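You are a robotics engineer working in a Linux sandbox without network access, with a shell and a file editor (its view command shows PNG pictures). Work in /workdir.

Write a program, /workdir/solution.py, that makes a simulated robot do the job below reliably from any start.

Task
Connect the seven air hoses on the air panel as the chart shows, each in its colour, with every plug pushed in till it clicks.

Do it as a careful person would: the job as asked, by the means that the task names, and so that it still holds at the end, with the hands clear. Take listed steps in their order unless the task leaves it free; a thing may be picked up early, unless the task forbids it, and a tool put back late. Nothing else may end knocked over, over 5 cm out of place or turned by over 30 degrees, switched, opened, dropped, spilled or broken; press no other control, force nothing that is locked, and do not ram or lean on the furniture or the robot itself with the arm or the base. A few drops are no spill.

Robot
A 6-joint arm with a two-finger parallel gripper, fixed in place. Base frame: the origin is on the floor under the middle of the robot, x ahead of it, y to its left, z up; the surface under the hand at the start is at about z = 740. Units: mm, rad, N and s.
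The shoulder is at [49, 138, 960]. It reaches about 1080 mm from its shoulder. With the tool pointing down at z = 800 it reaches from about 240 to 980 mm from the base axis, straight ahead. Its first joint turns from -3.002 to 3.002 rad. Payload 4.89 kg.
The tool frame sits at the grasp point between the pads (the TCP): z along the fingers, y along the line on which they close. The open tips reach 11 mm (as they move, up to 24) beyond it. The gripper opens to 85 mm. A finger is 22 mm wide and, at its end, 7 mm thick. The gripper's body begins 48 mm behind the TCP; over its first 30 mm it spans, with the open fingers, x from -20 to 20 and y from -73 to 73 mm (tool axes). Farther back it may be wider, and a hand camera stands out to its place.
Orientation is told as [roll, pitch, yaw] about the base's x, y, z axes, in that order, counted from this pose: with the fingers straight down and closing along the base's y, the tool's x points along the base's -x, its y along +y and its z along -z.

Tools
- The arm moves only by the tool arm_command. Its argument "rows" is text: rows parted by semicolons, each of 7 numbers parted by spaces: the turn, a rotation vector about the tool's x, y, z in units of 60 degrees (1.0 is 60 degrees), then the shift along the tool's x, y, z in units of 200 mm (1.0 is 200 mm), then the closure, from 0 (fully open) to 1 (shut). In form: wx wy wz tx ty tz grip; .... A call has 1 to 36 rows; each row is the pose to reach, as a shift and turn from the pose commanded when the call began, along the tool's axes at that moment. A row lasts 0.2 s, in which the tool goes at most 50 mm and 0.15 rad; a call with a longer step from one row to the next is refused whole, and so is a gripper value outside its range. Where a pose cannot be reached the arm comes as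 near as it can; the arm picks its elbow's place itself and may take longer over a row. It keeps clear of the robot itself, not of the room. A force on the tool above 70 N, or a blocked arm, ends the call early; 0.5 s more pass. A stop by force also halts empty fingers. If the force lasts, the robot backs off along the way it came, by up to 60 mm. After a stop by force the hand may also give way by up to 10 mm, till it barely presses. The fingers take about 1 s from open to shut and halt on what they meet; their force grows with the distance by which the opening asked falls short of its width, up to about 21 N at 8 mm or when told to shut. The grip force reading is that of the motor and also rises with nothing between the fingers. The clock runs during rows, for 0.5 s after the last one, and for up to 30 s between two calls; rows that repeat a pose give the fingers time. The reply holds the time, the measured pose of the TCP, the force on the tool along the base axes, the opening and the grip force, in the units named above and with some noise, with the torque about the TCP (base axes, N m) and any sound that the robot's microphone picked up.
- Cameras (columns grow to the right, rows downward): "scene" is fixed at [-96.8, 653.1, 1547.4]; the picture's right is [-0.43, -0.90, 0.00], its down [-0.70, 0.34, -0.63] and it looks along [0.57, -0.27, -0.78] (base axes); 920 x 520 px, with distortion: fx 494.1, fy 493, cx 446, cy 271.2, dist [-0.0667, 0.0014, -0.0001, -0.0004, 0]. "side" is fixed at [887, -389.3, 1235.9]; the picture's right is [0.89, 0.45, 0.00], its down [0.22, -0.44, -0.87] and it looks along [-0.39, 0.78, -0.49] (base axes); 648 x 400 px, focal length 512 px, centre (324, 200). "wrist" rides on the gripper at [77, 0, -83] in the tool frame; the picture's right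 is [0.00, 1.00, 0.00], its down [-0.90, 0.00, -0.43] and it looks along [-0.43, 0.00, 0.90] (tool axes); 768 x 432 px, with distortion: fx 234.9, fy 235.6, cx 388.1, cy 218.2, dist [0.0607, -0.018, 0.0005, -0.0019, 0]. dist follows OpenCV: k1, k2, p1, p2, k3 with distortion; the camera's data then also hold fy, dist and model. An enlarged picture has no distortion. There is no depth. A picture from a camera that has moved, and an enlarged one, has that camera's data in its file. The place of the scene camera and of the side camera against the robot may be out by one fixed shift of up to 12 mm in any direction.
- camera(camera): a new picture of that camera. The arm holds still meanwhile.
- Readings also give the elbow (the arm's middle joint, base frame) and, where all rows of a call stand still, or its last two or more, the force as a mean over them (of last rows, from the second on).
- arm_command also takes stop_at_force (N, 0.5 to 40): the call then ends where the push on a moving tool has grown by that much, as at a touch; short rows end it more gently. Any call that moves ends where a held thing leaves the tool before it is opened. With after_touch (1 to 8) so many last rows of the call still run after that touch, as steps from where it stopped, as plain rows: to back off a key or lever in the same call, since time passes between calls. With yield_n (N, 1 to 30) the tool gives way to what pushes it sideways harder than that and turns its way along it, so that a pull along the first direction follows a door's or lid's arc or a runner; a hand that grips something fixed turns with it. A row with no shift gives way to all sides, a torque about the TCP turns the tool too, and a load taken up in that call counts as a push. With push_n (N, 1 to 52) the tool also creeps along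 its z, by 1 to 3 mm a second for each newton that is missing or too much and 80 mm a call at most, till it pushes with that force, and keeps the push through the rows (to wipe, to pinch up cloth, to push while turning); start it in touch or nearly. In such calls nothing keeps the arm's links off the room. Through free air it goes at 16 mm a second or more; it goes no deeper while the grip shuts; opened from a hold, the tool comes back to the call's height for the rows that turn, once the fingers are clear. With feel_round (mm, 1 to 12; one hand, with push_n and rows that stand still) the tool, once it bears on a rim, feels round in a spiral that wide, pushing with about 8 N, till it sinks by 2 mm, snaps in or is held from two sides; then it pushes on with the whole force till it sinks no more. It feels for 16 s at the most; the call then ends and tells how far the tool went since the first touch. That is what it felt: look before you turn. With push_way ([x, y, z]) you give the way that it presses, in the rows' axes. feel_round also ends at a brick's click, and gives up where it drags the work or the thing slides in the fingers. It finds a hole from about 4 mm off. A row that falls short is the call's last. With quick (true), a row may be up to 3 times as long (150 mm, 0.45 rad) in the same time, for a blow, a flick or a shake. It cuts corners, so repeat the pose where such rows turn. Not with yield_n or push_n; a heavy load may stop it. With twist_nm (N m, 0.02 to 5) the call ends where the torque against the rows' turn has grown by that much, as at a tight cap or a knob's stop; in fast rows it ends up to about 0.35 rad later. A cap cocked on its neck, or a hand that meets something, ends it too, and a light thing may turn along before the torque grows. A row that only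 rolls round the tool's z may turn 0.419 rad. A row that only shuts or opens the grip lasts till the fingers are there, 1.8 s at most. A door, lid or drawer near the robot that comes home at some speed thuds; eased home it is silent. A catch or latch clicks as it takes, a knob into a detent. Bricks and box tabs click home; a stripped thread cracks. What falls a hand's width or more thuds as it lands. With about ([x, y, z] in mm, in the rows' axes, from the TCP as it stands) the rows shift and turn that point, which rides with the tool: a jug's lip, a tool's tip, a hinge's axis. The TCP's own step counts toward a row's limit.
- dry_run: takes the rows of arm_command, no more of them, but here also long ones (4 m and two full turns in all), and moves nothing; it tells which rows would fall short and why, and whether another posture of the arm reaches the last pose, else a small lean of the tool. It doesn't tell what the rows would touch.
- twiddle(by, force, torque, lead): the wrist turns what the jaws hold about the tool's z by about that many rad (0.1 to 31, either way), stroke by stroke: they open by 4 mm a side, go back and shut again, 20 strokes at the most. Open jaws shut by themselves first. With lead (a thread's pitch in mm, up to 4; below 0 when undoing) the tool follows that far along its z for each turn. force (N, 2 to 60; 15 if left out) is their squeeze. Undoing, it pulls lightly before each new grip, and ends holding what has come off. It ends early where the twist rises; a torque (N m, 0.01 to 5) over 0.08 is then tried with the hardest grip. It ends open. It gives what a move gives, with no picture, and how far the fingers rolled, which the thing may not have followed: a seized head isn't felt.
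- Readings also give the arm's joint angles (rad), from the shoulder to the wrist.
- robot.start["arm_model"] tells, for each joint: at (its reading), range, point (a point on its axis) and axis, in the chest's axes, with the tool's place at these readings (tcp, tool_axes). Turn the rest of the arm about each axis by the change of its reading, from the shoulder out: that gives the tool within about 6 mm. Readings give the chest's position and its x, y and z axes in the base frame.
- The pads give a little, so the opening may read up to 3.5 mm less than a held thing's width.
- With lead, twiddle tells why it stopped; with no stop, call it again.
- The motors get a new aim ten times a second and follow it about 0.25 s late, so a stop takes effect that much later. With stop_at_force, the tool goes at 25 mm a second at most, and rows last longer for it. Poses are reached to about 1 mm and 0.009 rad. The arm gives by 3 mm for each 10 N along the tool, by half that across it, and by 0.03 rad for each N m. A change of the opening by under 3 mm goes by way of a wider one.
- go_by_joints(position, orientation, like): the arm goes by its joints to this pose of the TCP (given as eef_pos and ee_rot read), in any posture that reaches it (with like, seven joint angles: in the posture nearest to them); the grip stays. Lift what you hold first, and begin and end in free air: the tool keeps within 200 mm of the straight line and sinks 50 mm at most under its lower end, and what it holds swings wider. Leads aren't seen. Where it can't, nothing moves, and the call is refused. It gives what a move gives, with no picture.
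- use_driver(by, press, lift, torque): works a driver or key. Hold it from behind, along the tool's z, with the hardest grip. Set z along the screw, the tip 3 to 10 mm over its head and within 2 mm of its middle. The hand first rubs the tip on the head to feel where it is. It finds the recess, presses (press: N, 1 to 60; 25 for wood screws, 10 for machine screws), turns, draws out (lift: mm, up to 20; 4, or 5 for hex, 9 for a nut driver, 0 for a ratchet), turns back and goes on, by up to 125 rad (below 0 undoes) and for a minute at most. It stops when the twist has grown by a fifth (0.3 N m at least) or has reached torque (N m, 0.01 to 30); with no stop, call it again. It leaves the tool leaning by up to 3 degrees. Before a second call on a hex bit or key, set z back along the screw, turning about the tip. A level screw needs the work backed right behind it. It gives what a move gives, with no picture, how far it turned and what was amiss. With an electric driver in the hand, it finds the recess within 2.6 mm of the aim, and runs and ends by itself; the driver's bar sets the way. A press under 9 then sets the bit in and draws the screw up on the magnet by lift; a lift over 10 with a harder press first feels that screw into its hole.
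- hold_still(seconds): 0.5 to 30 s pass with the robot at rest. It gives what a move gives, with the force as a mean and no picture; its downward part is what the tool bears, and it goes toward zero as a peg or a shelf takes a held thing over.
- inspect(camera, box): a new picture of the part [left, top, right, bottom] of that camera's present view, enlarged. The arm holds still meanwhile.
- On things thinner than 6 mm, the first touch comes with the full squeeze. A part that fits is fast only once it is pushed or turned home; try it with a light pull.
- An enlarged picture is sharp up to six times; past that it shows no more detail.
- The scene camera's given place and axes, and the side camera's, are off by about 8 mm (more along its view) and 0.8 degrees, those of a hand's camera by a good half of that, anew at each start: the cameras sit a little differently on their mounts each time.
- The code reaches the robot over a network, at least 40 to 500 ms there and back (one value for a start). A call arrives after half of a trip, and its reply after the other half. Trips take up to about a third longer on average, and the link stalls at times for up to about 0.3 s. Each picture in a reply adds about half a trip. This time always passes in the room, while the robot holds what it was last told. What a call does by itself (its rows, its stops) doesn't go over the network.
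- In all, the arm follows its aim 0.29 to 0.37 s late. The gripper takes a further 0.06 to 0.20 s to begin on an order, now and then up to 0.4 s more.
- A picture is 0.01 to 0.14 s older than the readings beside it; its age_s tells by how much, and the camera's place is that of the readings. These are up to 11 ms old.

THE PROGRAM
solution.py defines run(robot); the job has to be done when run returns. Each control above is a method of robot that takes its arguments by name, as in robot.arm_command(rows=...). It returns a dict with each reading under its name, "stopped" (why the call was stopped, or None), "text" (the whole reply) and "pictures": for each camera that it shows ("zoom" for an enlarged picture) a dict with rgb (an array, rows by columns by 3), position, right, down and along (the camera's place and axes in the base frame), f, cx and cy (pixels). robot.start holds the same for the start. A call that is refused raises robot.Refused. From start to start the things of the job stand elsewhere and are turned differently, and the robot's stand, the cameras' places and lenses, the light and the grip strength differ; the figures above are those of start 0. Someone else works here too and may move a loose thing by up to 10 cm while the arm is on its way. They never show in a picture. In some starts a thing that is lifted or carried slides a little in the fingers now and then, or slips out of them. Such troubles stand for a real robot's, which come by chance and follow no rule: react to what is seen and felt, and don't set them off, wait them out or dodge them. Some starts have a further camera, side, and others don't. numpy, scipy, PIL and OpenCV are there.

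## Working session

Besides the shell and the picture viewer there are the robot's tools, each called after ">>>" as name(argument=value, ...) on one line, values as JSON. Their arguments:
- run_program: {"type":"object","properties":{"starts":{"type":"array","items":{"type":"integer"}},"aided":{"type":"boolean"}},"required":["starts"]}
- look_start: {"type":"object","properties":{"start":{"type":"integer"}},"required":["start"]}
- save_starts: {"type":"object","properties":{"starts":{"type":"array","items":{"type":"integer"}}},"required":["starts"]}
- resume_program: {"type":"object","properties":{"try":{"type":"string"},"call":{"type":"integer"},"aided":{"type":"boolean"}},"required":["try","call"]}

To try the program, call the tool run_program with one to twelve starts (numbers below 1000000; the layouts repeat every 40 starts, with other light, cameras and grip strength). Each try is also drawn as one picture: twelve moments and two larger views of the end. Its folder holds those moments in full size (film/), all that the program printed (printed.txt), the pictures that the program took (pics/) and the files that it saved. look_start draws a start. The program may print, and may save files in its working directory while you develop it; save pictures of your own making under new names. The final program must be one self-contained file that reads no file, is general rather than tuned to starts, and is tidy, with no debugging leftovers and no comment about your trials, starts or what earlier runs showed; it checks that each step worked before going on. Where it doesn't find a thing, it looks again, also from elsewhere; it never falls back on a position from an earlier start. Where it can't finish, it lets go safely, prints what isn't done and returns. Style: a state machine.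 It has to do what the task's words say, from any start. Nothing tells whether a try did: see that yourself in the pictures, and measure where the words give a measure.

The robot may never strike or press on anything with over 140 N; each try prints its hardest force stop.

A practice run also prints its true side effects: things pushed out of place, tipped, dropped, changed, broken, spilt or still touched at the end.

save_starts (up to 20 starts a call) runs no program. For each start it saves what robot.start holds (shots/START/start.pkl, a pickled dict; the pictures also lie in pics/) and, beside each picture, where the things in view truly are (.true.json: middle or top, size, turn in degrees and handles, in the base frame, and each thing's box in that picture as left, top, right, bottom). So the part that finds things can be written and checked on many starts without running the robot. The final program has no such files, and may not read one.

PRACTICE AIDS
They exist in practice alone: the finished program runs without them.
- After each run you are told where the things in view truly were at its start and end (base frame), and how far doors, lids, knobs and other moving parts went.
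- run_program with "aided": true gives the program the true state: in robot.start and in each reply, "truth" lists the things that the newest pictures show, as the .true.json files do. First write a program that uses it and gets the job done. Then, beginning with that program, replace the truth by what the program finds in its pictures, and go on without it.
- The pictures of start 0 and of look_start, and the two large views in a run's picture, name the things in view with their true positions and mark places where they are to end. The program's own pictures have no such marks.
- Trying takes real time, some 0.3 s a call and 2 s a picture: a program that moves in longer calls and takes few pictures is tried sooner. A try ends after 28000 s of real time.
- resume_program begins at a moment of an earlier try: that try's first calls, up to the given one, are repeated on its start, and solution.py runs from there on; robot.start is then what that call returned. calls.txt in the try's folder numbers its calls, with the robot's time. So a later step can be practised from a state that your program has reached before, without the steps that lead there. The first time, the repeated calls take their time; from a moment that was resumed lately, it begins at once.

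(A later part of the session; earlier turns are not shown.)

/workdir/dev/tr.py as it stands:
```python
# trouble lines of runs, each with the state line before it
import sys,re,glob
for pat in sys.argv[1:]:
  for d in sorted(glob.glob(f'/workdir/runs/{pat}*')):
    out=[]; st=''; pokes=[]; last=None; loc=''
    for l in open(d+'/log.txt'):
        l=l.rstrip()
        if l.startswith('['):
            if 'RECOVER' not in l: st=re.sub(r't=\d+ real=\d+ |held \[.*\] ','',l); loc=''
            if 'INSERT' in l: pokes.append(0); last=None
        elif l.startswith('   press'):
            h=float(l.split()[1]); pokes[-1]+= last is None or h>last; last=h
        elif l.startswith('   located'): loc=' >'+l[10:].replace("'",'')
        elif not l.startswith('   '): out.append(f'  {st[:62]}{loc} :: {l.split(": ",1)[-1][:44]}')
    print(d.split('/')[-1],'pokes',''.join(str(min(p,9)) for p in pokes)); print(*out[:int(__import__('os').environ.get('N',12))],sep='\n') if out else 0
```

>>> run_program(starts=[107,110,111,112])

```text
start 107: the program ran to its end; ended at 2616 s after 1467 calls; force stops 0; side effects: ap yellow hose1 a is still touched; picture: runs/027_start107/film.png
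truly, at the start (base frame, mm): blue air hose middle [339.0, 623.0, 744.0]; blue hose plug middle [397.0, 543.0, 747.0], turned 144.0 degrees; blue hose plug middle [426.0, 577.0, 747.0], turned 138.0 degrees; yellow air hose middle [781.0, 62.0, 744.0]; yellow hose plug middle [740.0, 151.0, 747.0], turned 108.0 degrees; yellow hose plug middle [783.0, 160.0, 747.0], turned 97.0 degrees; blue air hose middle [707.0, 23.0, 744.0]; blue hose plug middle [627.0, 80.0, 747.0], turned 136.0 degrees; blue hose plug middle [660.0, 109.0, 747.0], turned 133.0 degrees; yellow air hose middle [209.0, 509.0, 744.0]; yellow hose plug middle [276.0, 436.0, 747.0], turned 154.0 degrees; yellow hose plug middle [300.0, 472.0, 747.0], turned 139.0 degrees; yellow air hose middle [431.0, 677.0, 744.0]; yellow hose plug middle [523.0, 641.0, 747.0], turned -180.0 degrees; yellow hose plug middle [529.0, 684.0, 747.0], turned 165.0 degrees; blue air hose middle [867.0, 155.0, 744.0]
truly, at the end (base frame, mm): blue air hose middle [670.0, 290.0, 872.0]; blue hose plug middle [614.0, 280.0, 797.0], turned 45.0 degrees; blue hose plug middle [676.0, 368.0, 801.0], turned 126.0 degrees; yellow air hose middle [558.0, 379.0, 832.0]; yellow hose plug middle [506.0, 384.0, 823.0], turned 120.0 degrees; yellow hose plug middle [580.0, 464.0, 801.0], turned 5.0 degrees; blue air hose middle [536.0, 403.0, 813.0]; blue hose plug middle [574.0, 320.0, 797.0], turned 135.0 degrees; blue hose plug middle [556.0, 488.0, 801.0], turned -56.0 degrees; yellow air hose middle [672.0, 311.0, 882.0]; yellow hose plug middle [653.0, 392.0, 802.0], turned 40.0 degrees; yellow hose plug middle [641.0, 253.0, 797.0], turned -141.0 degrees; yellow air hose middle [535.0, 404.0, 821.0]; yellow hose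 plug middle [628.0, 416.0, 801.0], turned -54.0 degrees; yellow hose plug middle [464.0, 430.0, 798.0], turned -14.0 degrees; blue air hose middle [525.0, 414.0, 822.0]
plugged 1234567ABDEFG clock 2615.3 real 3739

start 110: the program ran to its end; ended at 1400 s after 814 calls; force stops 0; side effects: none; picture: runs/027_start110/film.png
truly, at the start (base frame, mm): blue air hose middle [408.0, 714.0, 744.0]; blue hose plug middle [455.0, 628.0, 747.0], turned 136.0 degrees; blue hose plug middle [488.0, 657.0, 747.0], turned 131.0 degrees; yellow air hose middle [895.0, 195.0, 744.0]; yellow hose plug middle [808.0, 240.0, 747.0], turned 146.0 degrees; yellow hose plug middle [836.0, 274.0, 747.0], turned 136.0 degrees; blue air hose middle [790.0, 61.0, 744.0]; blue hose plug middle [705.0, 110.0, 747.0], turned 141.0 degrees; blue hose plug middle [735.0, 142.0, 747.0], turned 138.0 degrees; yellow air hose middle [296.0, 580.0, 744.0]; yellow hose plug middle [356.0, 503.0, 747.0], turned 150.0 degrees; yellow hose plug middle [384.0, 537.0, 747.0], turned 134.0 degrees; yellow air hose middle [489.0, 780.0, 744.0]; yellow hose plug middle [576.0, 734.0, 747.0], turned 174.0 degrees; yellow hose plug middle [587.0, 776.0, 747.0], turned 158.0 degrees; blue air hose middle [1011.0, 255.0, 744.0]
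truly, at the end (base frame, mm): blue air hose middle [736.0, 366.0, 881.0]; blue hose plug middle [747.0, 438.0, 801.0], turned 125.0 degrees; blue hose plug middle [685.0, 351.0, 797.0], turned -169.0 degrees; yellow air hose middle [636.0, 485.0, 884.0]; yellow hose plug middle [580.0, 456.0, 797.0], turned -81.0 degrees; yellow hose plug middle [650.0, 535.0, 801.0], turned -8.0 degrees; blue air hose middle [590.0, 490.0, 872.0]; blue hose plug middle [505.0, 531.0, 798.0], turned 48.0 degrees; blue hose plug middle [675.0, 510.0, 802.0], turned -56.0 degrees; yellow air hose middle [617.0, 474.0, 883.0]; yellow hose plug middle [535.0, 501.0, 797.0], turned -13.0 degrees; yellow hose plug middle [699.0, 486.0, 801.0], turned -51.0 degrees; yellow air hose middle [683.0, 393.0, 870.0]; yellow hose plug middle [723.0, 462.0, 801.0], turned -116.0 degrees; yellow hose plug middle [711.0, 324.0, 797.0], turned 53.0 degrees; blue air hose middle [619.0, 464.0, 871.0]
plugged 1234567ABCDEFG clock 1399.8 real 1874

start 111: the program ran to its end; ended at 1455 s after 756 calls; force stops 0; side effects: none; picture: runs/027_start111/film.png
truly, at the start (base frame, mm): blue air hose middle [376.0, 674.0, 744.0]; blue hose plug middle [427.0, 590.0, 747.0], turned 138.0 degrees; blue hose plug middle [458.0, 620.0, 747.0], turned 133.0 degrees; yellow air hose middle [837.0, 94.0, 744.0]; yellow hose plug middle [790.0, 180.0, 747.0], turned 112.0 degrees; yellow hose plug middle [833.0, 192.0, 747.0], turned 102.0 degrees; blue air hose middle [712.0, 38.0, 744.0]; blue hose plug middle [672.0, 128.0, 747.0], turned 102.0 degrees; blue hose plug middle [715.0, 136.0, 747.0], turned 97.0 degrees; yellow air hose middle [228.0, 582.0, 744.0]; yellow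 hose plug middle [279.0, 498.0, 747.0], turned 143.0 degrees; yellow hose plug middle [311.0, 529.0, 747.0], turned 127.0 degrees; yellow air hose middle [460.0, 770.0, 744.0]; yellow hose plug middle [481.0, 673.0, 747.0], turned 124.0 degrees; yellow hose plug middle [521.0, 692.0, 747.0], turned 108.0 degrees; blue air hose middle [906.0, 197.0, 744.0]
truly, at the end (base frame, mm): blue air hose middle [719.0, 326.0, 863.0]; blue hose plug middle [711.0, 403.0, 801.0], turned 177.0 degrees; blue hose plug middle [649.0, 316.0, 797.0], turned -108.0 degrees; yellow air hose middle [612.0, 423.0, 863.0]; yellow hose plug middle [544.0, 420.0, 798.0], turned 90.0 degrees; yellow hose plug middle [615.0, 499.0, 801.0], turned -55.0 degrees; blue air hose middle [617.0, 425.0, 870.0]; blue hose plug middle [610.0, 356.0, 797.0], turned -8.0 degrees; blue hose plug middle [591.0, 523.0, 802.0], turned -55.0 degrees; yellow air hose middle [709.0, 346.0, 863.0]; yellow hose plug middle [676.0, 289.0, 797.0], turned -135.0 degrees; yellow hose plug middle [700.0, 423.0, 795.0], turned 1.0 degrees; yellow air hose middle [583.0, 442.0, 880.0]; yellow hose plug middle [663.0, 451.0, 801.0], turned 125.0 degrees; yellow hose plug middle [499.0, 466.0, 797.0], turned -85.0 degrees; blue air hose middle [558.0, 447.0, 855.0]
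plugged 1234567ABCDEFG clock 1455.1 real 1748

start 112: the program ran to its end; ended at 1619 s after 956 calls; force stops 0; side effects: none; picture: runs/027_start112/film.png
truly, at the start (base frame, mm): blue air hose middle [522.0, 594.0, 744.0]; blue hose plug middle [581.0, 515.0, 747.0], turned 144.0 degrees; blue hose plug middle [609.0, 549.0, 747.0], turned 139.0 degrees; yellow air hose middle [1030.0, 70.0, 747.0]; yellow hose plug middle [934.0, 88.0, 747.0], turned 112.0 degrees; yellow hose plug middle [953.0, 129.0, 747.0], turned -24.0 degrees; blue air hose middle [866.0, -23.0, 744.0]; blue hose plug middle [793.0, 43.0, 747.0], turned 129.0 degrees; blue hose plug middle [829.0, 68.0, 747.0], turned 126.0 degrees; yellow air hose middle [409.0, 470.0, 744.0]; yellow hose plug middle [465.0, 389.0, 747.0], turned 146.0 degrees; yellow hose plug middle [494.0, 421.0, 747.0], turned 131.0 degrees; yellow air hose middle [684.0, 720.0, 744.0]; yellow hose plug middle [713.0, 625.0, 747.0], turned 128.0 degrees; yellow hose plug middle [751.0, 647.0, 747.0], turned 113.0 degrees; blue air hose middle [1037.0, 91.0, 745.0]
truly, at the end (base frame, mm): blue air hose middle [867.0, 255.0, 842.0]; blue hose plug middle [853.0, 332.0, 801.0], turned -115.0 degrees; blue hose plug middle [790.0, 245.0, 798.0], turned -106.0 degrees; yellow air hose middle [754.0, 359.0, 857.0]; yellow hose plug middle [757.0, 428.0, 801.0], turned -87.0 degrees; yellow hose plug middle [686.0, 350.0, 797.0], turned -76.0 degrees; blue air hose middle [724.0, 370.0, 881.0]; blue hose plug middle [751.0, 284.0, 797.0], turned 40.0 degrees; blue hose plug middle [733.0, 453.0, 801.0], turned -55.0 degrees; yellow air hose middle [785.0, 323.0, 830.0]; yellow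 hose plug middle [817.0, 218.0, 797.0], turned 32.0 degrees; yellow hose plug middle [829.0, 356.0, 801.0], turned -61.0 degrees; yellow air hose middle [731.0, 350.0, 868.0]; yellow hose plug middle [805.0, 380.0, 801.0], turned 126.0 degrees; yellow hose plug middle [641.0, 395.0, 797.0], turned 165.0 degrees; blue air hose middle [699.0, 375.0, 869.0]
plugged 1234567ABCDEFG clock 1618.8 real 2113
```

```bash
cd /workdir && ls && ls runs | tail -12 && python3 dev/tr.py 027 | cut -c1-400 | head -120
```

```text
dev
pics
runs
shots
solution.py
src
start0
view
026_start100
026_start101
026_start105
026_start106
026_start95
026_start97
026_start98
026_start99
027_start107
027_start110
027_start111
027_start112
027_start107 pokes 1101101111111111219999997
  [85] INSERT 6E slant 45 gap 16.4 :: staged jam
  [137] CARRY 5F slant 45 gap 16.0 :: the fingers have lost their hold
  [186] INSERT 5F slant 61 gap 16.0 :: staged jam
  [226] CHECK 5F :: The yellow plug has come out of socket 5
  [235] SIGHT 5F :: the plug is not where it was expected
  [243] SIGHT 5F :: the plug is not where it was expected
  [316] CARRY 4B slant 45 gap 16.0 :: the fingers have lost their hold
  [400] GRASP 2C (45.3 -23.5 48.8) yaw 157 pitch 13 m0.66 :: the fingers missed the plug
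  [417] GRASP 2C (52.2 -25.7 44.5) yaw 164 pitch 13 m0.85 :: the hand met something on its way to the plu
  [439] CARRY 2C slant 45 gap 15.7 :: the fingers have lost their hold
  [490] NOTE_END 2C :: the plug is not where it was expected
  [497] CHECK 2C :: The yellow plug has come out of socket 5
027_start110 pokes 111111121110101111
  [56] CARRY 7G slant 61 gap 15.8 :: the fingers have lost their hold
  [132] CHECK 7G :: The red plug has come out of socket 7
  [209] CARRY 5F slant 45 gap 16.0 :: the fingers have lost their hold
  [299] CHECK 6E :: The blue plug has come out of socket E
  [351] CARRY 4B slant 45 gap 16.0 :: the fingers have lost their hold
  [366] GRASP 4B (-243.8 -224.8 8.0) yaw 20 pitch -1 m0.97 > ((-244.2 -224.1 7.0) yaw 20 pitch -0, np.float64(0.97)) :: the hand met something on its way to the plu
  [546] INSERT 1D slant 45 gap 16.2 :: staged jam
  [615] CARRY 3A slant 61 gap 15.5 :: the fingers have lost their hold
  [641] INSERT 3A slant 61 gap 15.4 :: staged jam
  [737] CARRY 2C slant 60 gap 14.9 :: the fingers have lost their hold
  [751] GRASP 2C (-14.9 -100.9 46.8) yaw -65 pitch 40 m0.97 > ((-16.2 -108.4 54.8) yaw -66 pitch 39, np.float64(0.97)) :: the fingers missed the plug
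027_start111 pokes 111111211102011911
  [82] CARRY 6E slant 45 gap 15.9 :: the fingers have lost their hold
  [153] CARRY 5F slant 45 gap 16.1 :: the fingers have lost their hold
  [201] CARRY 5F slant 61 gap 16.2 :: the fingers have lost their hold
  [273] CHECK 6E :: The blue plug has come out of socket E
  [440] INSERT 1D slant 45 gap 15.8 :: staged jam
  [496] INSERT 3A slant 61 gap 16.0 :: staged jam
  [558] GRASP 1D (-124.7 -226.3 7.9) yaw -115 pitch 4 m0.71 :: the fingers missed the plug
  [602] CARRY 1D slant 61 gap 16.0 :: the fingers have lost their hold
  [628] INSERT 1D slant 61 gap 14.6 :: the plug didn't find the socket
027_start112 pokes 11011112119111101111
  [82] CARRY 6E slant 45 gap 16.5 :: the fingers have lost their hold
  [110] INSERT 6E slant 45 gap 15.4 :: staged jam
  [163] CARRY 5F slant 45 gap 16.1 :: the fingers have lost their hold
  [231] CHECK 5F :: The yellow plug has come out of socket 5
  [261] GRASP 5F (-17.6 -165.8 15.9) yaw -144 pitch -0 m0.91 > None :: the plug does not lie as it seemed to
  [341] CARRY 6E slant 61 gap 15.8 :: the fingers have lost their hold
  [382] CHECK 6E :: The blue plug has come out of socket E
  [497] CARRY 3A slant 45 gap 15.9 :: the fingers have lost their hold
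  [521] INSERT 3A slant 45 gap 13.9 :: the plug didn't find the socket
  [660] CHECK 3A :: The blue plug has come out of socket E
  [681] CARRY 6E slant 61 gap 14.4 :: the fingers have lost their hold
  [793] INSERT 3A slant 61 gap 14.4 :: staged jam
```

```bash
cd /workdir && cat src/g_job.py
```

```text
# ------------------------------------------------------------------ the job

# A hose that is to be taken up anew is laid out from one of these origins, far from the bench's edges, to a lay-by.
LAY_BY_ORIGINS = [(-610, -10), (-600, -70), (-550, -80)]
LAY_BYS = [(-265, v) for v in (-90, -115, -65, -140, -40, -165, -190)]
# Where a hose is let go if it can't be laid out.
SAFE_SPOTS = [(-300, -60), (-310, -120), (300, -70), (310, -120)]
# Parts of the bench to search: u, v and radius. The first one takes in the lay-bys.
ZONES = [(-320, -50, 240), (300, -70, 230), (0, -150, 220), (-330, 170, 200), (330, 130, 200),
         (-540, -80, 220), (500, -100, 200)]
# Views that calibrate the hand camera: target (u, v), distance, bearing and zenith in degrees.
CALIBRATION_VIEWS = [((0, -70), 330, -90, 15), ((0, -70), 300, -90, 45), ((-30, -60), 260, -170, 40),
                     ((-70, -60), 190, -130, 18), ((70, -60), 190, -70, 25), ((30, -60), 260, -30, 35)]
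# Where to try a plug that meets a socket's rim: toward the hand and to its side.
POKES = [(0, 0), (2, 0), (-2, 0), (1, 1.7), (-1, -1.7), (-1, 1.7), (1, -1.7), (4, 0), (-4, 0), (6, 0), (-6, 0)]
# A grasp is crowded where more than this share of the fingertips would come down on other things.
CROWDED = 0.12
# Views of the seated plugs: bearing and zenith in degrees.
CHECK_VIEWS = [(-90, 48), (-125, 45), (-55, 45), (-90, 62)]
TRIES_PER_PLUG, TRIES_IN_ALL, ROUNDS = 8, 90, 3


class State(Enum):
    FIND_PANEL = auto()
    CALIBRATE = auto()
    READ_CHART = auto()
    NEXT_HOSE = auto()
    SEARCH = auto()
    SIGHT = auto()
    MEASURE = auto()
    GRASP = auto()
    MOVE_HOSE = auto()
    CARRY = auto()
    INSERT = auto()
    RELEASE = auto()
    NOTE_END = auto()
    CHECK = auto()
    RECOVER = auto()
    LET_GO = auto()
    FINISH = auto()
    DONE = auto()


class Setback(Exception):
    """A step didn't work."""


class Job:
    """The state machine. Each state is the method of its name and returns the next state."""

    def __init__(self, robot):
        self.arm = Arm(robot)
        self.room = self.planner = None
        self.waiting = []
        self.link = self.seen = self.hold = self.side = self.survey = None
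        self.bad_places, self.left_places = [], []
        self.failed = None
        self.setbacks = self.all_setbacks = self.rounds = 0

    def run(self, state=State.FIND_PANEL):
        while state is not State.DONE:
            state = self.step(state)

    def step(self, state):
        try:
            return getattr(self, state.name.lower())()
        except (Setback, self.arm.robot.Refused, ValueError, IndexError, cv2.error) as trouble:
            print(f"{state.name}: {trouble}")
            self.setbacks, self.all_setbacks, self.failed = self.setbacks + 1, self.all_setbacks + 1, state
            if state is State.FINISH:
                return State.DONE
            return State.FINISH if self.all_setbacks > TRIES_IN_ALL + 5 else State.RECOVER

    # ---- helpers

    @property
    def tether(self):
        """The socket that the hose in work is plugged into at one end only, or None."""
        seated = self.room.seated(self.link)
        return seated[0] if len(seated) == 1 else None

    @property
    def target(self):
        return self.link.letter if self.link.number in self.room.plugged else self.link.number

    @property
    def bearing(self):
        """Where to look from: from the front, and from elsewhere after each setback."""
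        return np.radians(-90 + (0, 0, 35, -35, 65, -65)[self.setbacks % 6])

    def on_panel(self, u, v):
        """The point of the panel or the bench at (u, v)."""
        point = self.room.panel.apply([u, v, 0])
        return np.r_[point[:2], self.room.surface(point)[0]]

    def go(self, *poses, **options):
        arrived = self.arm.move(*poses, **options)
        if self.hold and not self.hold.felt_in(self.arm.gap):
            raise Setback("the fingers have lost their hold")
        if not arrived:
            raise Setback("the arm was stopped on its way")

    def travel(self, goal, gap=None, dangling=False, speed=220.0, rest=1):
        widest = max(self.arm.gap, gap or 0)
        route = self.planner.route(goal, widest, self.hold, dangling)
        if route is None:
            raise Setback("there is no clear way")
        self.go(*route, gap=gap, speed=speed, rest=rest)

    def view_from(self, target, distance, zenith, bearing=-np.pi / 2):
        """Brings the hand camera to see the target. False if the arm can't get there."""
        for pose in itertools.islice(self.planner.viewpoints(target, distance, zenith, bearing), 3):
            route = self.planner.route(pose, self.arm.gap)
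            if route is not None and self.arm.move(*route, rest=1):
                if self.arm.gap < FULL_GAP - 5:
                    self.arm.grip(FULL_GAP)
                return True
        return False

    def picture_of(self, middle, radius):
        return self.arm.picture([middle + heading(a) * radius for a in np.arange(8) * np.pi / 4], 10)

    def plug_grasp(self, seen):
        """A grasp of the plug that suits the socket, else one that at least lets it be moved, or None."""
        plugging = self.planner.grasp(seen.plug, seen.views, self.planner.plugging_slants(self.target))
        if plugging:
            plugging.plugs_in = True
            if plugging.crowding < CROWDED:
                return plugging
        moving = self.planner.grasp(seen.plug, seen.views, MOVING_SLANTS)
        return moving if moving and (not plugging or moving.crowding < CROWDED / 2) else plugging

    def best_grasp(self, seen):
        """Takes the plug by its hose where it is hard to get at, and after every other failure to take it."""
        grasp = self.plug_grasp(seen)
        if grasp is None or grasp.crowding > CROWDED or grasp.bite < 3.5 or nearby(seen.plug.p, self.bad_places) % 2:
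            by_hose = self.planner.hose_grasp(seen, self.link.colour)
            if by_hose and (grasp is None or by_hose.crowding < max(grasp.crowding, CROWDED)):
                return by_hose
        return grasp

    def candidates(self, view):
        """The loose plugs in the picture that can belong to the hose in work."""
        found = loose_plugs(view, self.link.colour, self.room)
        for other in self.room.half_joined():
            if found and other is not self.link and other.colour == self.link.colour:
                nearest = min(found, key=lambda seen: seen.distance(other.free))
                if nearest.distance(other.free) < min(80, nearest.distance(self.link.free) if self.tether else 80):
                    found = [seen for seen in found if seen is not nearest]
        if self.tether:
            return [seen for seen in found
                    if not seen.paired and self.planner.hose_needed(self.tether, seen.plug) < HOSE_LENGTH + 15]
        return found

    def drawback(self, seen):
        """What speaks against going for this plug. One that lies in the way, at the panel, comes first."""
        grasp, place = self.plug_grasp(seen), seen.plug.p
        cost = (grasp.cost + 20 * (not grasp.plugs_in) if grasp else 80) + 12 * nearby(place, self.bad_places)
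        if self.tether:
            return cost / 4 + np.linalg.norm(place - self.link.free) / 10
        return cost - 80 * (abs(self.room.panel.local(place)[0]) < 205)

    # ---- states

    def find_panel(self):
        """Finds the panel roughly in what the cameras show, and makes sure of it from above."""
        views = self.arm.all_views() if self.setbacks else self.arm.first_views.values()
        for _, guess in sorted(map(find_panel, views), key=lambda found: -found[0]):
            self.room = Room(guess)
            self.planner = Planner(self.arm, self.room)
            self.view_from(guess.apply([0, -20, 40]), 450, 0.3, self.bearing)
            view = self.arm.picture()
            score, self.room.panel = find_panel(view)
            if score > 0.5:
                break
        else:
            raise Setback("the panel was not found")
        bar = self.room.panel.apply(grid(np.arange(-180, 180, 5), np.arange(-58, -42, 3), 35))
        white = np.median(view.sample(view.rgb, bar).reshape(-1, 3), axis=0) + 1
        self.arm.gains = view.gains = (white.mean() / white).astype(np.float32)
        view.cache.clear()
        self.room.chart = find_chart(view, self.room.panel)
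        return State.CALIBRATE

    def calibrate(self):
        """Measures the sockets from several sides; that places both the panel and the hand camera."""
        room, sightings, errors = self.room, [], []
        for (u, v), distance, bearing, zenith in CALIBRATION_VIEWS:
            if not self.view_from(room.panel.apply([u, v, 42]), distance, np.radians(zenith), np.radians(bearing)):
                continue
            view = self.arm.picture([room.socket(name) for name in SOCKETS], 25)
            if not sightings:
                room.panel = refind_panel(view, room.panel, 20, 3)[1]
            pixels = {name: measure_socket(view, room.socket(name), 9) for name in SOCKETS}
            sightings += [(view, name, pixel) for name, pixel in pixels.items() if pixel is not None]
            if len(sightings) >= 5:
                room.panel, self.arm.mount, errors = fit_panel(sightings, room.panel, self.arm.mount)
        if len(errors) < 25 or np.median(errors) > 0.6:
            raise Setback("the sockets were not measured well enough")
        return State.READ_CHART

    def read_chart(self):
        room = self.room
        for distance, zenith, bearing in ((430, 45, -90), (380, 55, -110), (380, 35, -70), (520, 40, -90)):
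            middle = chart_face(room.chart).apply([0, 120, 0]) if room.chart else room.panel.apply([50, 200, 110])
            if not self.view_from(middle, distance, np.radians(zenith), np.radians(bearing)):
                continue
            view = self.arm.picture(middle, 210)
            chart = find_chart(view, room.panel)
            room.chart = chart or room.chart
            links = chart and read_links(view, chart)
            if links:
                room.links, self.waiting = links, work_order(links, room.plugged)
                return State.NEXT_HOSE
        raise Setback("the chart could not be read")

    def next_hose(self):
        if self.all_setbacks > TRIES_IN_ALL:
            return State.FINISH
        if self.arm.popped or not self.waiting:
            return State.CHECK
        self.link, self.setbacks = self.waiting.pop(0), 0
        self.room.rebuild()
        return State.SIGHT if self.tether else State.SEARCH

    def search(self):
        """Looks over the bench part by part, from where the hose was last known to be, for a plug to take."""
        if self.setbacks >= TRIES_PER_PLUG or self.arm.popped:
            return State.NEXT_HOSE
        zones = [zone for zone in ZONES
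                 if not self.tether or np.hypot(*(zone[:2] - SOCKETS[self.tether][:2])) < zone[2] + 260]
        if self.link.free is not None:
            zones.sort(key=lambda zone: np.linalg.norm(self.on_panel(*zone[:2]) - self.link.free))
        options = []
        for zone in zones:
            middle = self.on_panel(*zone[:2])
            if not self.view_from(middle, 390, 0.3 + 0.15 * (self.setbacks % 3), self.bearing):
                continue
            view = self.picture_of(middle, zone[2])
            if zone is ZONES[0]:
                self.survey = view
            for seen in self.candidates(view):
                options.append((self.drawback(seen) + seen.distance(middle) / 20, *seen.plug.p))
            if options and min(options)[0] < 45:
                break
        if not options:
            raise Setback(f"no loose {self.link.colour} plug was found")
        self.link.free = np.array(min(options)[1:])
        return State.SIGHT

    def sight(self):
        """A close look at where the plug should be."""
        if self.setbacks >= TRIES_PER_PLUG:
            return State.NEXT_HOSE
        expected = self.link.free
        for zenith in (0.73, 0.2):
            if self.view_from(expected, 250, zenith, self.bearing) and (
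                    found := self.candidates(self.picture_of(expected, 110))):
                self.seen = min(found, key=lambda seen: seen.distance(expected))
                self.link.free = self.seen.plug.p
                return State.MEASURE
        raise Setback("the plug is not where it was expected")

    def measure(self):
        """A second look, from another side, that places the plug and its hose in space."""
        first, panel = self.seen, self.room.panel
        middle = on_axis(first.plug, [-30])[0]
        before = first.views[0].pose.p - middle
        inward = 1.0 if np.cross(before, self.arm.kinematics.base - middle)[2] > 0 else -1.0
        for aside, zenith in ((1.2, 0.7), (-1.2, 0.7), (0.0, 0.1), (1.7, 0.35), (-1.7, 0.35)):
            if not self.view_from(middle, 210, zenith, azimuth(before) + aside * inward - panel.yaw):
                continue
            view = self.picture_of(middle, 75)
            if angle_between(before, view.pose.p - middle) > 0.3 and (
                    seen := locate_plug(first, view, self.link.colour, self.room)):
                self.seen, self.link.free = seen, seen.plug.p
                return State.GRASP
        self.bad_places.append(first.plug.p)
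        raise Setback("the plug could not be seen from a second side")

    def grasp(self):
        arm, seen = self.arm, self.seen
        self.room.rebuild(in_work=self.link)
        grasp = self.best_grasp(seen)
        self.bad_places.append(seen.plug.p)
        if grasp is None:
            raise Setback("the hand can't get at the plug")
        self.travel(grasp.stand_off(), gap=grasp.gap)
        if not grasp.overhang:
            seen = confirm_plug(seen, arm.picture(seen.plug.p, 55), self.link.colour, self.room)
            grasp = seen and self.plug_grasp(seen)
            if grasp is None:
                raise Setback("the plug does not lie as it seemed to")
            if turn_between(grasp.pose, arm.aim) > 0.35:
                self.travel(grasp.stand_off(), gap=grasp.gap)
        print(f"   grasp gap {grasp.gap} bite {grasp.bite} crowding {grasp.crowding:.2f} overhang {grasp.overhang} cost {grasp.cost:.1f}", grasp.plugs_in)  # DEV
        self.go(grasp.stand_off(25), gap=grasp.gap, speed=100)
        bite = grasp.bite - arm.home_in(grasp.pose) * np.linalg.norm(np.cross(grasp.pose.R[:, 2], grasp.plug.R[:, 2]))
        print(f"   bite {bite:.1f}", arm.force)  # DEV
        if bite < (0 if grasp.overhang else min(3, grasp.bite - 1.5)):
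            raise Setback("the hand met something on its way to the plug")
        arm.grip(0)
        held = arm.pose.seeing(grasp.plug)
        hold = Hold(Pose(held.p * [1, 0, 1], axes_from(held.R[:, 2] * [1, 0, 1], -UP)), self.tether, grasp.overhang)
        if not hold.felt_in(arm.gap):
            raise Setback("the fingers missed the plug")
        self.hold = hold
        self.side = self.planner.lean(hold, self.target)[1] if grasp.plugs_in and bite > FIRM_BITE - 1.2 else None
        if self.side is None:
            return State.MOVE_HOSE
        self.bad_places.pop()
        return State.CARRY

    def lift(self):
        poses = self.planner.lifting(self.hold)
        if poses is None:
            raise Setback("there is no room to lift the hose")
        self.go(*poses, speed=130)

    def lay_out(self, path):
        self.travel(path[0], dangling=True, speed=150, rest=6)
        self.go(*path[1:], speed=100)

    def move_hose(self):
        """Lays the plug down where the hand can take it anew, the way a socket needs."""
        arm, hold = self.arm, self.hold
        place, path = self.free_spot()
        if hold.tether:
            self.go(arm.aim.shifted(UP * (30 + hold.overhang / 2)), speed=60)
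            self.travel(path[0], speed=120)
            self.go(path[1], speed=60)
        else:
            self.lift()
            self.lay_out(path)
        arm.move(path[-1].shifted(-UP * 24), speed=25, stop_at_force=8)
        self.open_hand(18 if hold.overhang else 30)
        self.left_places += [self.link.free]
        self.bad_places, self.link.free = self.bad_places[:-1], place
        self.setbacks += 1
        return State.SIGHT

    def free_spot(self):
        """A place to lay the held plug down, and the poses that lead to 24 mm above it."""
        hold, room, options = self.hold, self.room, []
        if hold.tether:
            start = SOCKETS[hold.tether][:2]
            ways = [(start, start + heading(a)[:2] * radius) for a in np.radians(range(-50, -171, -10))
                    for radius in (135, 165, 200, 235)]
        else:
            ways = itertools.product(LAY_BY_ORIGINS, LAY_BYS)
        for k, (start, spot) in enumerate(ways):
            origin, place = self.on_panel(*start), self.on_panel(*spot) + UP * BODY_RADIUS
            nose = unit(level(place - origin))
            lowest = hold.tool_pose(place - nose * hold.overhang, nose, UP)
            rise = next((rise for rise in range(0, 9 + int(hold.overhang / 2), 2)
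                         if self.planner.clearance(lowest.shifted(UP * rise), 30)[0] > 0), None)
            if rise is None or spot[1] < BENCH_FRONT + 40 or room.surface(place)[0] > room.panel.p[2] + PLATE_TOP + 1:
                continue
            soft = min(self.planner.clearance(lowest, 30)[1], room.hoses.query(place)[0] - 20)
            cost = 3 * max(0.0, 30 - soft) + rise + self.spot_cost(place, nose)
            cost += np.linalg.norm(place - self.link.free) / 10 if hold.tether else k
            options.append((cost, k, origin, place, nose, lowest.shifted(UP * (rise + 24))))
        for _, _, origin, place, nose, above in sorted(options):
            if hold.tether:
                return place, [above.shifted((0.2 * nose + 0.7 * UP) * hold.overhang), above]
            if path := self.planner.drawing_out(hold, origin, above, nose):
                return place, path
        raise Setback("there is no place to lay the plug down")

    def spot_cost(self, place, nose):
        """What speaks against a plug lying here: earlier tries, steps and hoses beside it, and the arm's reach."""
        around = place + grid(range(-16, 27, 7), (-22, 0, 22), 0).reshape(-1, 3) @ turn(UP, azimuth(nose)).T
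        cost = 80 * nearby(place, self.bad_places + self.left_places) + 3 * np.ptp(self.room.surface(around))
        if self.hold.tether:
            return cost
        if self.survey:
            patch = place + grid(range(-40, 41, 4), range(-40, 41, 4), 0)
            cost += 300 * sum(self.survey.sample(colour_share(self.survey, colour), patch).mean()
                              for colour in COLOURS if colour != self.link.colour)
        plugging = Hold(plug_in_hand(np.radians(45), 6.0))
        poses = [plugging.tool_pose(place, turn(UP, swing) @ nose, UP) for swing in (-0.5, -0.25, 0, 0.25)]
        return cost + 10 * sum(self.arm.kinematics.links(pose, 14.0) is None for pose in poses)

    def carry(self):
        above = self.hold.tool_pose(self.room.socket(self.target) + UP * (NOSE_TIP + 14), -UP, self.side)
        if self.tether:
            self.go(self.arm.aim.shifted(UP * 30), speed=60)
            self.travel(above.shifted(UP * 12), speed=120)
        else:
            self.lift()
            self.link.free = self.planner.landing(self.link)
            tail_forward = unit(np.cross(UP, self.link.free - self.room.socket(self.target)))
            paths = [self.planner.laying(self.hold, self.link.free, above, tail_forward * tilt, SLACK_PATH)
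                     for tilt in np.radians([50, 43, 35, 25, 0])]
            self.lay_out(next((path for path in paths if self.planner.reaches(path)), paths[0]))
        return State.INSERT

    def insert(self):
        """Tries the plug at the socket's middle, then round it, till it goes in and clicks."""
        mouth, heights = self.room.socket(self.target), [13, 6, 2.5]
        for toward, aside in POKES:
            spot = mouth + self.side * toward + np.cross(UP, self.side) * aside
            touch = self.hold.tool_pose(spot + UP * NOSE_TIP, -UP, self.side)
            sunk = self.press(touch, heights)
            if self.arm.clicked:
                return State.RELEASE
            self.go(touch.shifted(UP * max(4, 3 - sunk)), speed=40)
            if sunk > 15:
                break
            if toward == aside == 0 and 2 < abs(sunk) < 8:
                mouth = mouth - UP * (sunk - 1)
            heights = [5, 2.5]
        raise Setback("the plug didn't find the socket")

    def press(self, touch, heights):
        """Lowers the plug by way of the heights to `touch` and on, till it clicks or sticks.

        Returns how far past `touch` it got.
        """
        arm, tip = self.arm, on_axis(self.hold.plug, [NOSE_TIP])[0]
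        heights, shift, arm.clicked = [*heights, -4], np.zeros(3), False
        while True:
            height = heights.pop(0)
            self.go(touch.shifted(shift + UP * height), speed=55 if height > 0 else 20, rest=2 * (height < 3))
            error = touch.apply(tip) - arm.pose.apply(tip)
            sunk, push = error[2], arm.force[2]
            print("   press", height, np.round(self.room.panel.local(arm.pose.apply(tip)) - SOCKETS[self.target], 1), arm.force, arm.clicked)  # DEV
            if arm.clicked or push > (7 if sunk < 3 else 18) or sunk > 19 or height < -35:
                return sunk
            if height > 0 and push < 3:
                shift += error + UP * height
            if not heights:
                heights = [height - (4 if sunk > 2.2 and push < 12 else 2.5)]

    def open_hand(self, gap):
        """Lets go and backs off."""
        arm, self.hold = self.arm, None
        arm.grip(gap)
        if not arm.move(arm.aim.shifted(-arm.aim.R[:, 2] * RETREAT), speed=90):
            arm.move(arm.aim.shifted(UP * 40), speed=60)

    def release(self):
        self.room.plugged.add(self.target)
        self.room.rebuild()
        self.bad_places, self.left_places, self.setbacks = [], [], 0
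        self.arm.move(self.arm.pose, speed=30)
        self.open_hand(24)
        return State.NOTE_END if self.tether and self.waiting[:1] != [self.link] else State.NEXT_HOSE

    def note_end(self):
        """Looks where the free plug has come to lie, to know it later among the others."""
        self.sight()
        return State.NEXT_HOSE

    def check(self):
        """Looks at the plugs that should be in, and takes up again whatever isn't done."""
        room, self.arm.popped = self.room, False
        doubtful = {name: link for link in room.links for name in room.seated(link)}
        looks = 0
        for bearing, zenith in CHECK_VIEWS:
            if not doubtful:
                break
            middle = np.mean([room.socket(name) for name in doubtful], axis=0)
            if self.view_from(middle, 330, np.radians(zenith), np.radians(bearing)):
                view, looks = self.arm.picture([room.socket(name) + UP * BODY_HALF for name in doubtful], 30), looks + 1
                for name, link in list(doubtful.items()):
                    print("   check", name, round(seated_plug(view, link.colour, room.socket(name)), 2))  # DEV
                    if seated_plug(view, link.colour, room.socket(name)) > 0.6:
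                        del doubtful[name]
        for name, link in doubtful.items() if looks else ():
            print(f"The {link.colour} plug has come out of socket {name}")
            room.plugged.remove(name)
            link.free = room.socket(name)
        room.rebuild()
        self.rounds += not self.waiting
        self.waiting = sorted(work_order(room.links, room.plugged), key=lambda link: link not in doubtful.values())
        return State.NEXT_HOSE if self.waiting and self.rounds <= ROUNDS else State.FINISH

    def recover(self):
        """Frees the hand, then tries again, or goes on to the next hose."""
        arm = self.arm
        if self.link is None:
            return State.FIND_PANEL if self.setbacks < 4 else State.FINISH
        if self.hold:
            arm.grip(0)
            if arm.gap > EMPTY_GAP and self.failed is not State.LET_GO:
                sound = self.hold.felt_in(arm.gap) and self.failed is not State.MOVE_HOSE
                return State.MOVE_HOSE if sound else State.LET_GO
            self.link.free = self.on_panel(*self.room.panel.local(arm.pose.apply(self.hold.plug.p))[:2])
        if self.hold or self.failed is State.GRASP:
            self.open_hand(max(arm.gap, 24))
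        return State.NEXT_HOSE if self.failed in (State.RELEASE, State.NOTE_END, State.CHECK) else State.SEARCH

    def let_go(self):
        """Lowers the plug onto the bench, well away from its edge if the arm can get there."""
        arm, hold = self.arm, self.hold
        plug = arm.aim.carrying(hold.plug)
        if not hold.tether and plug.p[2] > self.room.panel.p[2] + 100:
            for spot in sorted(SAFE_SPOTS, key=lambda spot: np.linalg.norm(self.on_panel(*spot) - plug.p)):
                above = hold.tool_pose(self.on_panel(*spot) + UP * 120, self.room.panel.R[:, 1], UP)
                route = self.planner.route(above, arm.gap, hold)
                if route and arm.move(*route, speed=100):
                    break
        plug = arm.aim.carrying(hold.plug)
        drop = min(plug.p[2] - self.room.surface(plug.p)[0], self.planner.clearance(arm.aim, arm.gap)[0] + 10)
        arm.move(arm.aim.shifted(-UP * max(drop, 0)), speed=25, stop_at_force=6)
        self.open_hand(30)
        self.link.free = plug.p
        return State.SEARCH

    def finish(self):
        """Tells what isn't done, and takes the hand clear of everything."""
        for link in self.room.links:
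            if len(self.room.seated(link)) < 2:
                print(f"Not done: {link.colour} hose {link.number}-{link.letter}")
        if not self.room.links:
            print("Not done: any hose; the panel or its chart could not be made out")
        if self.hold:
            self.let_go()
        if not self.view_from(self.on_panel(0, -70), 420, 0.3):
            self.arm.move(self.arm.aim.shifted(UP * 80))
        return State.DONE


def run(robot):
    Job(robot).run()
```

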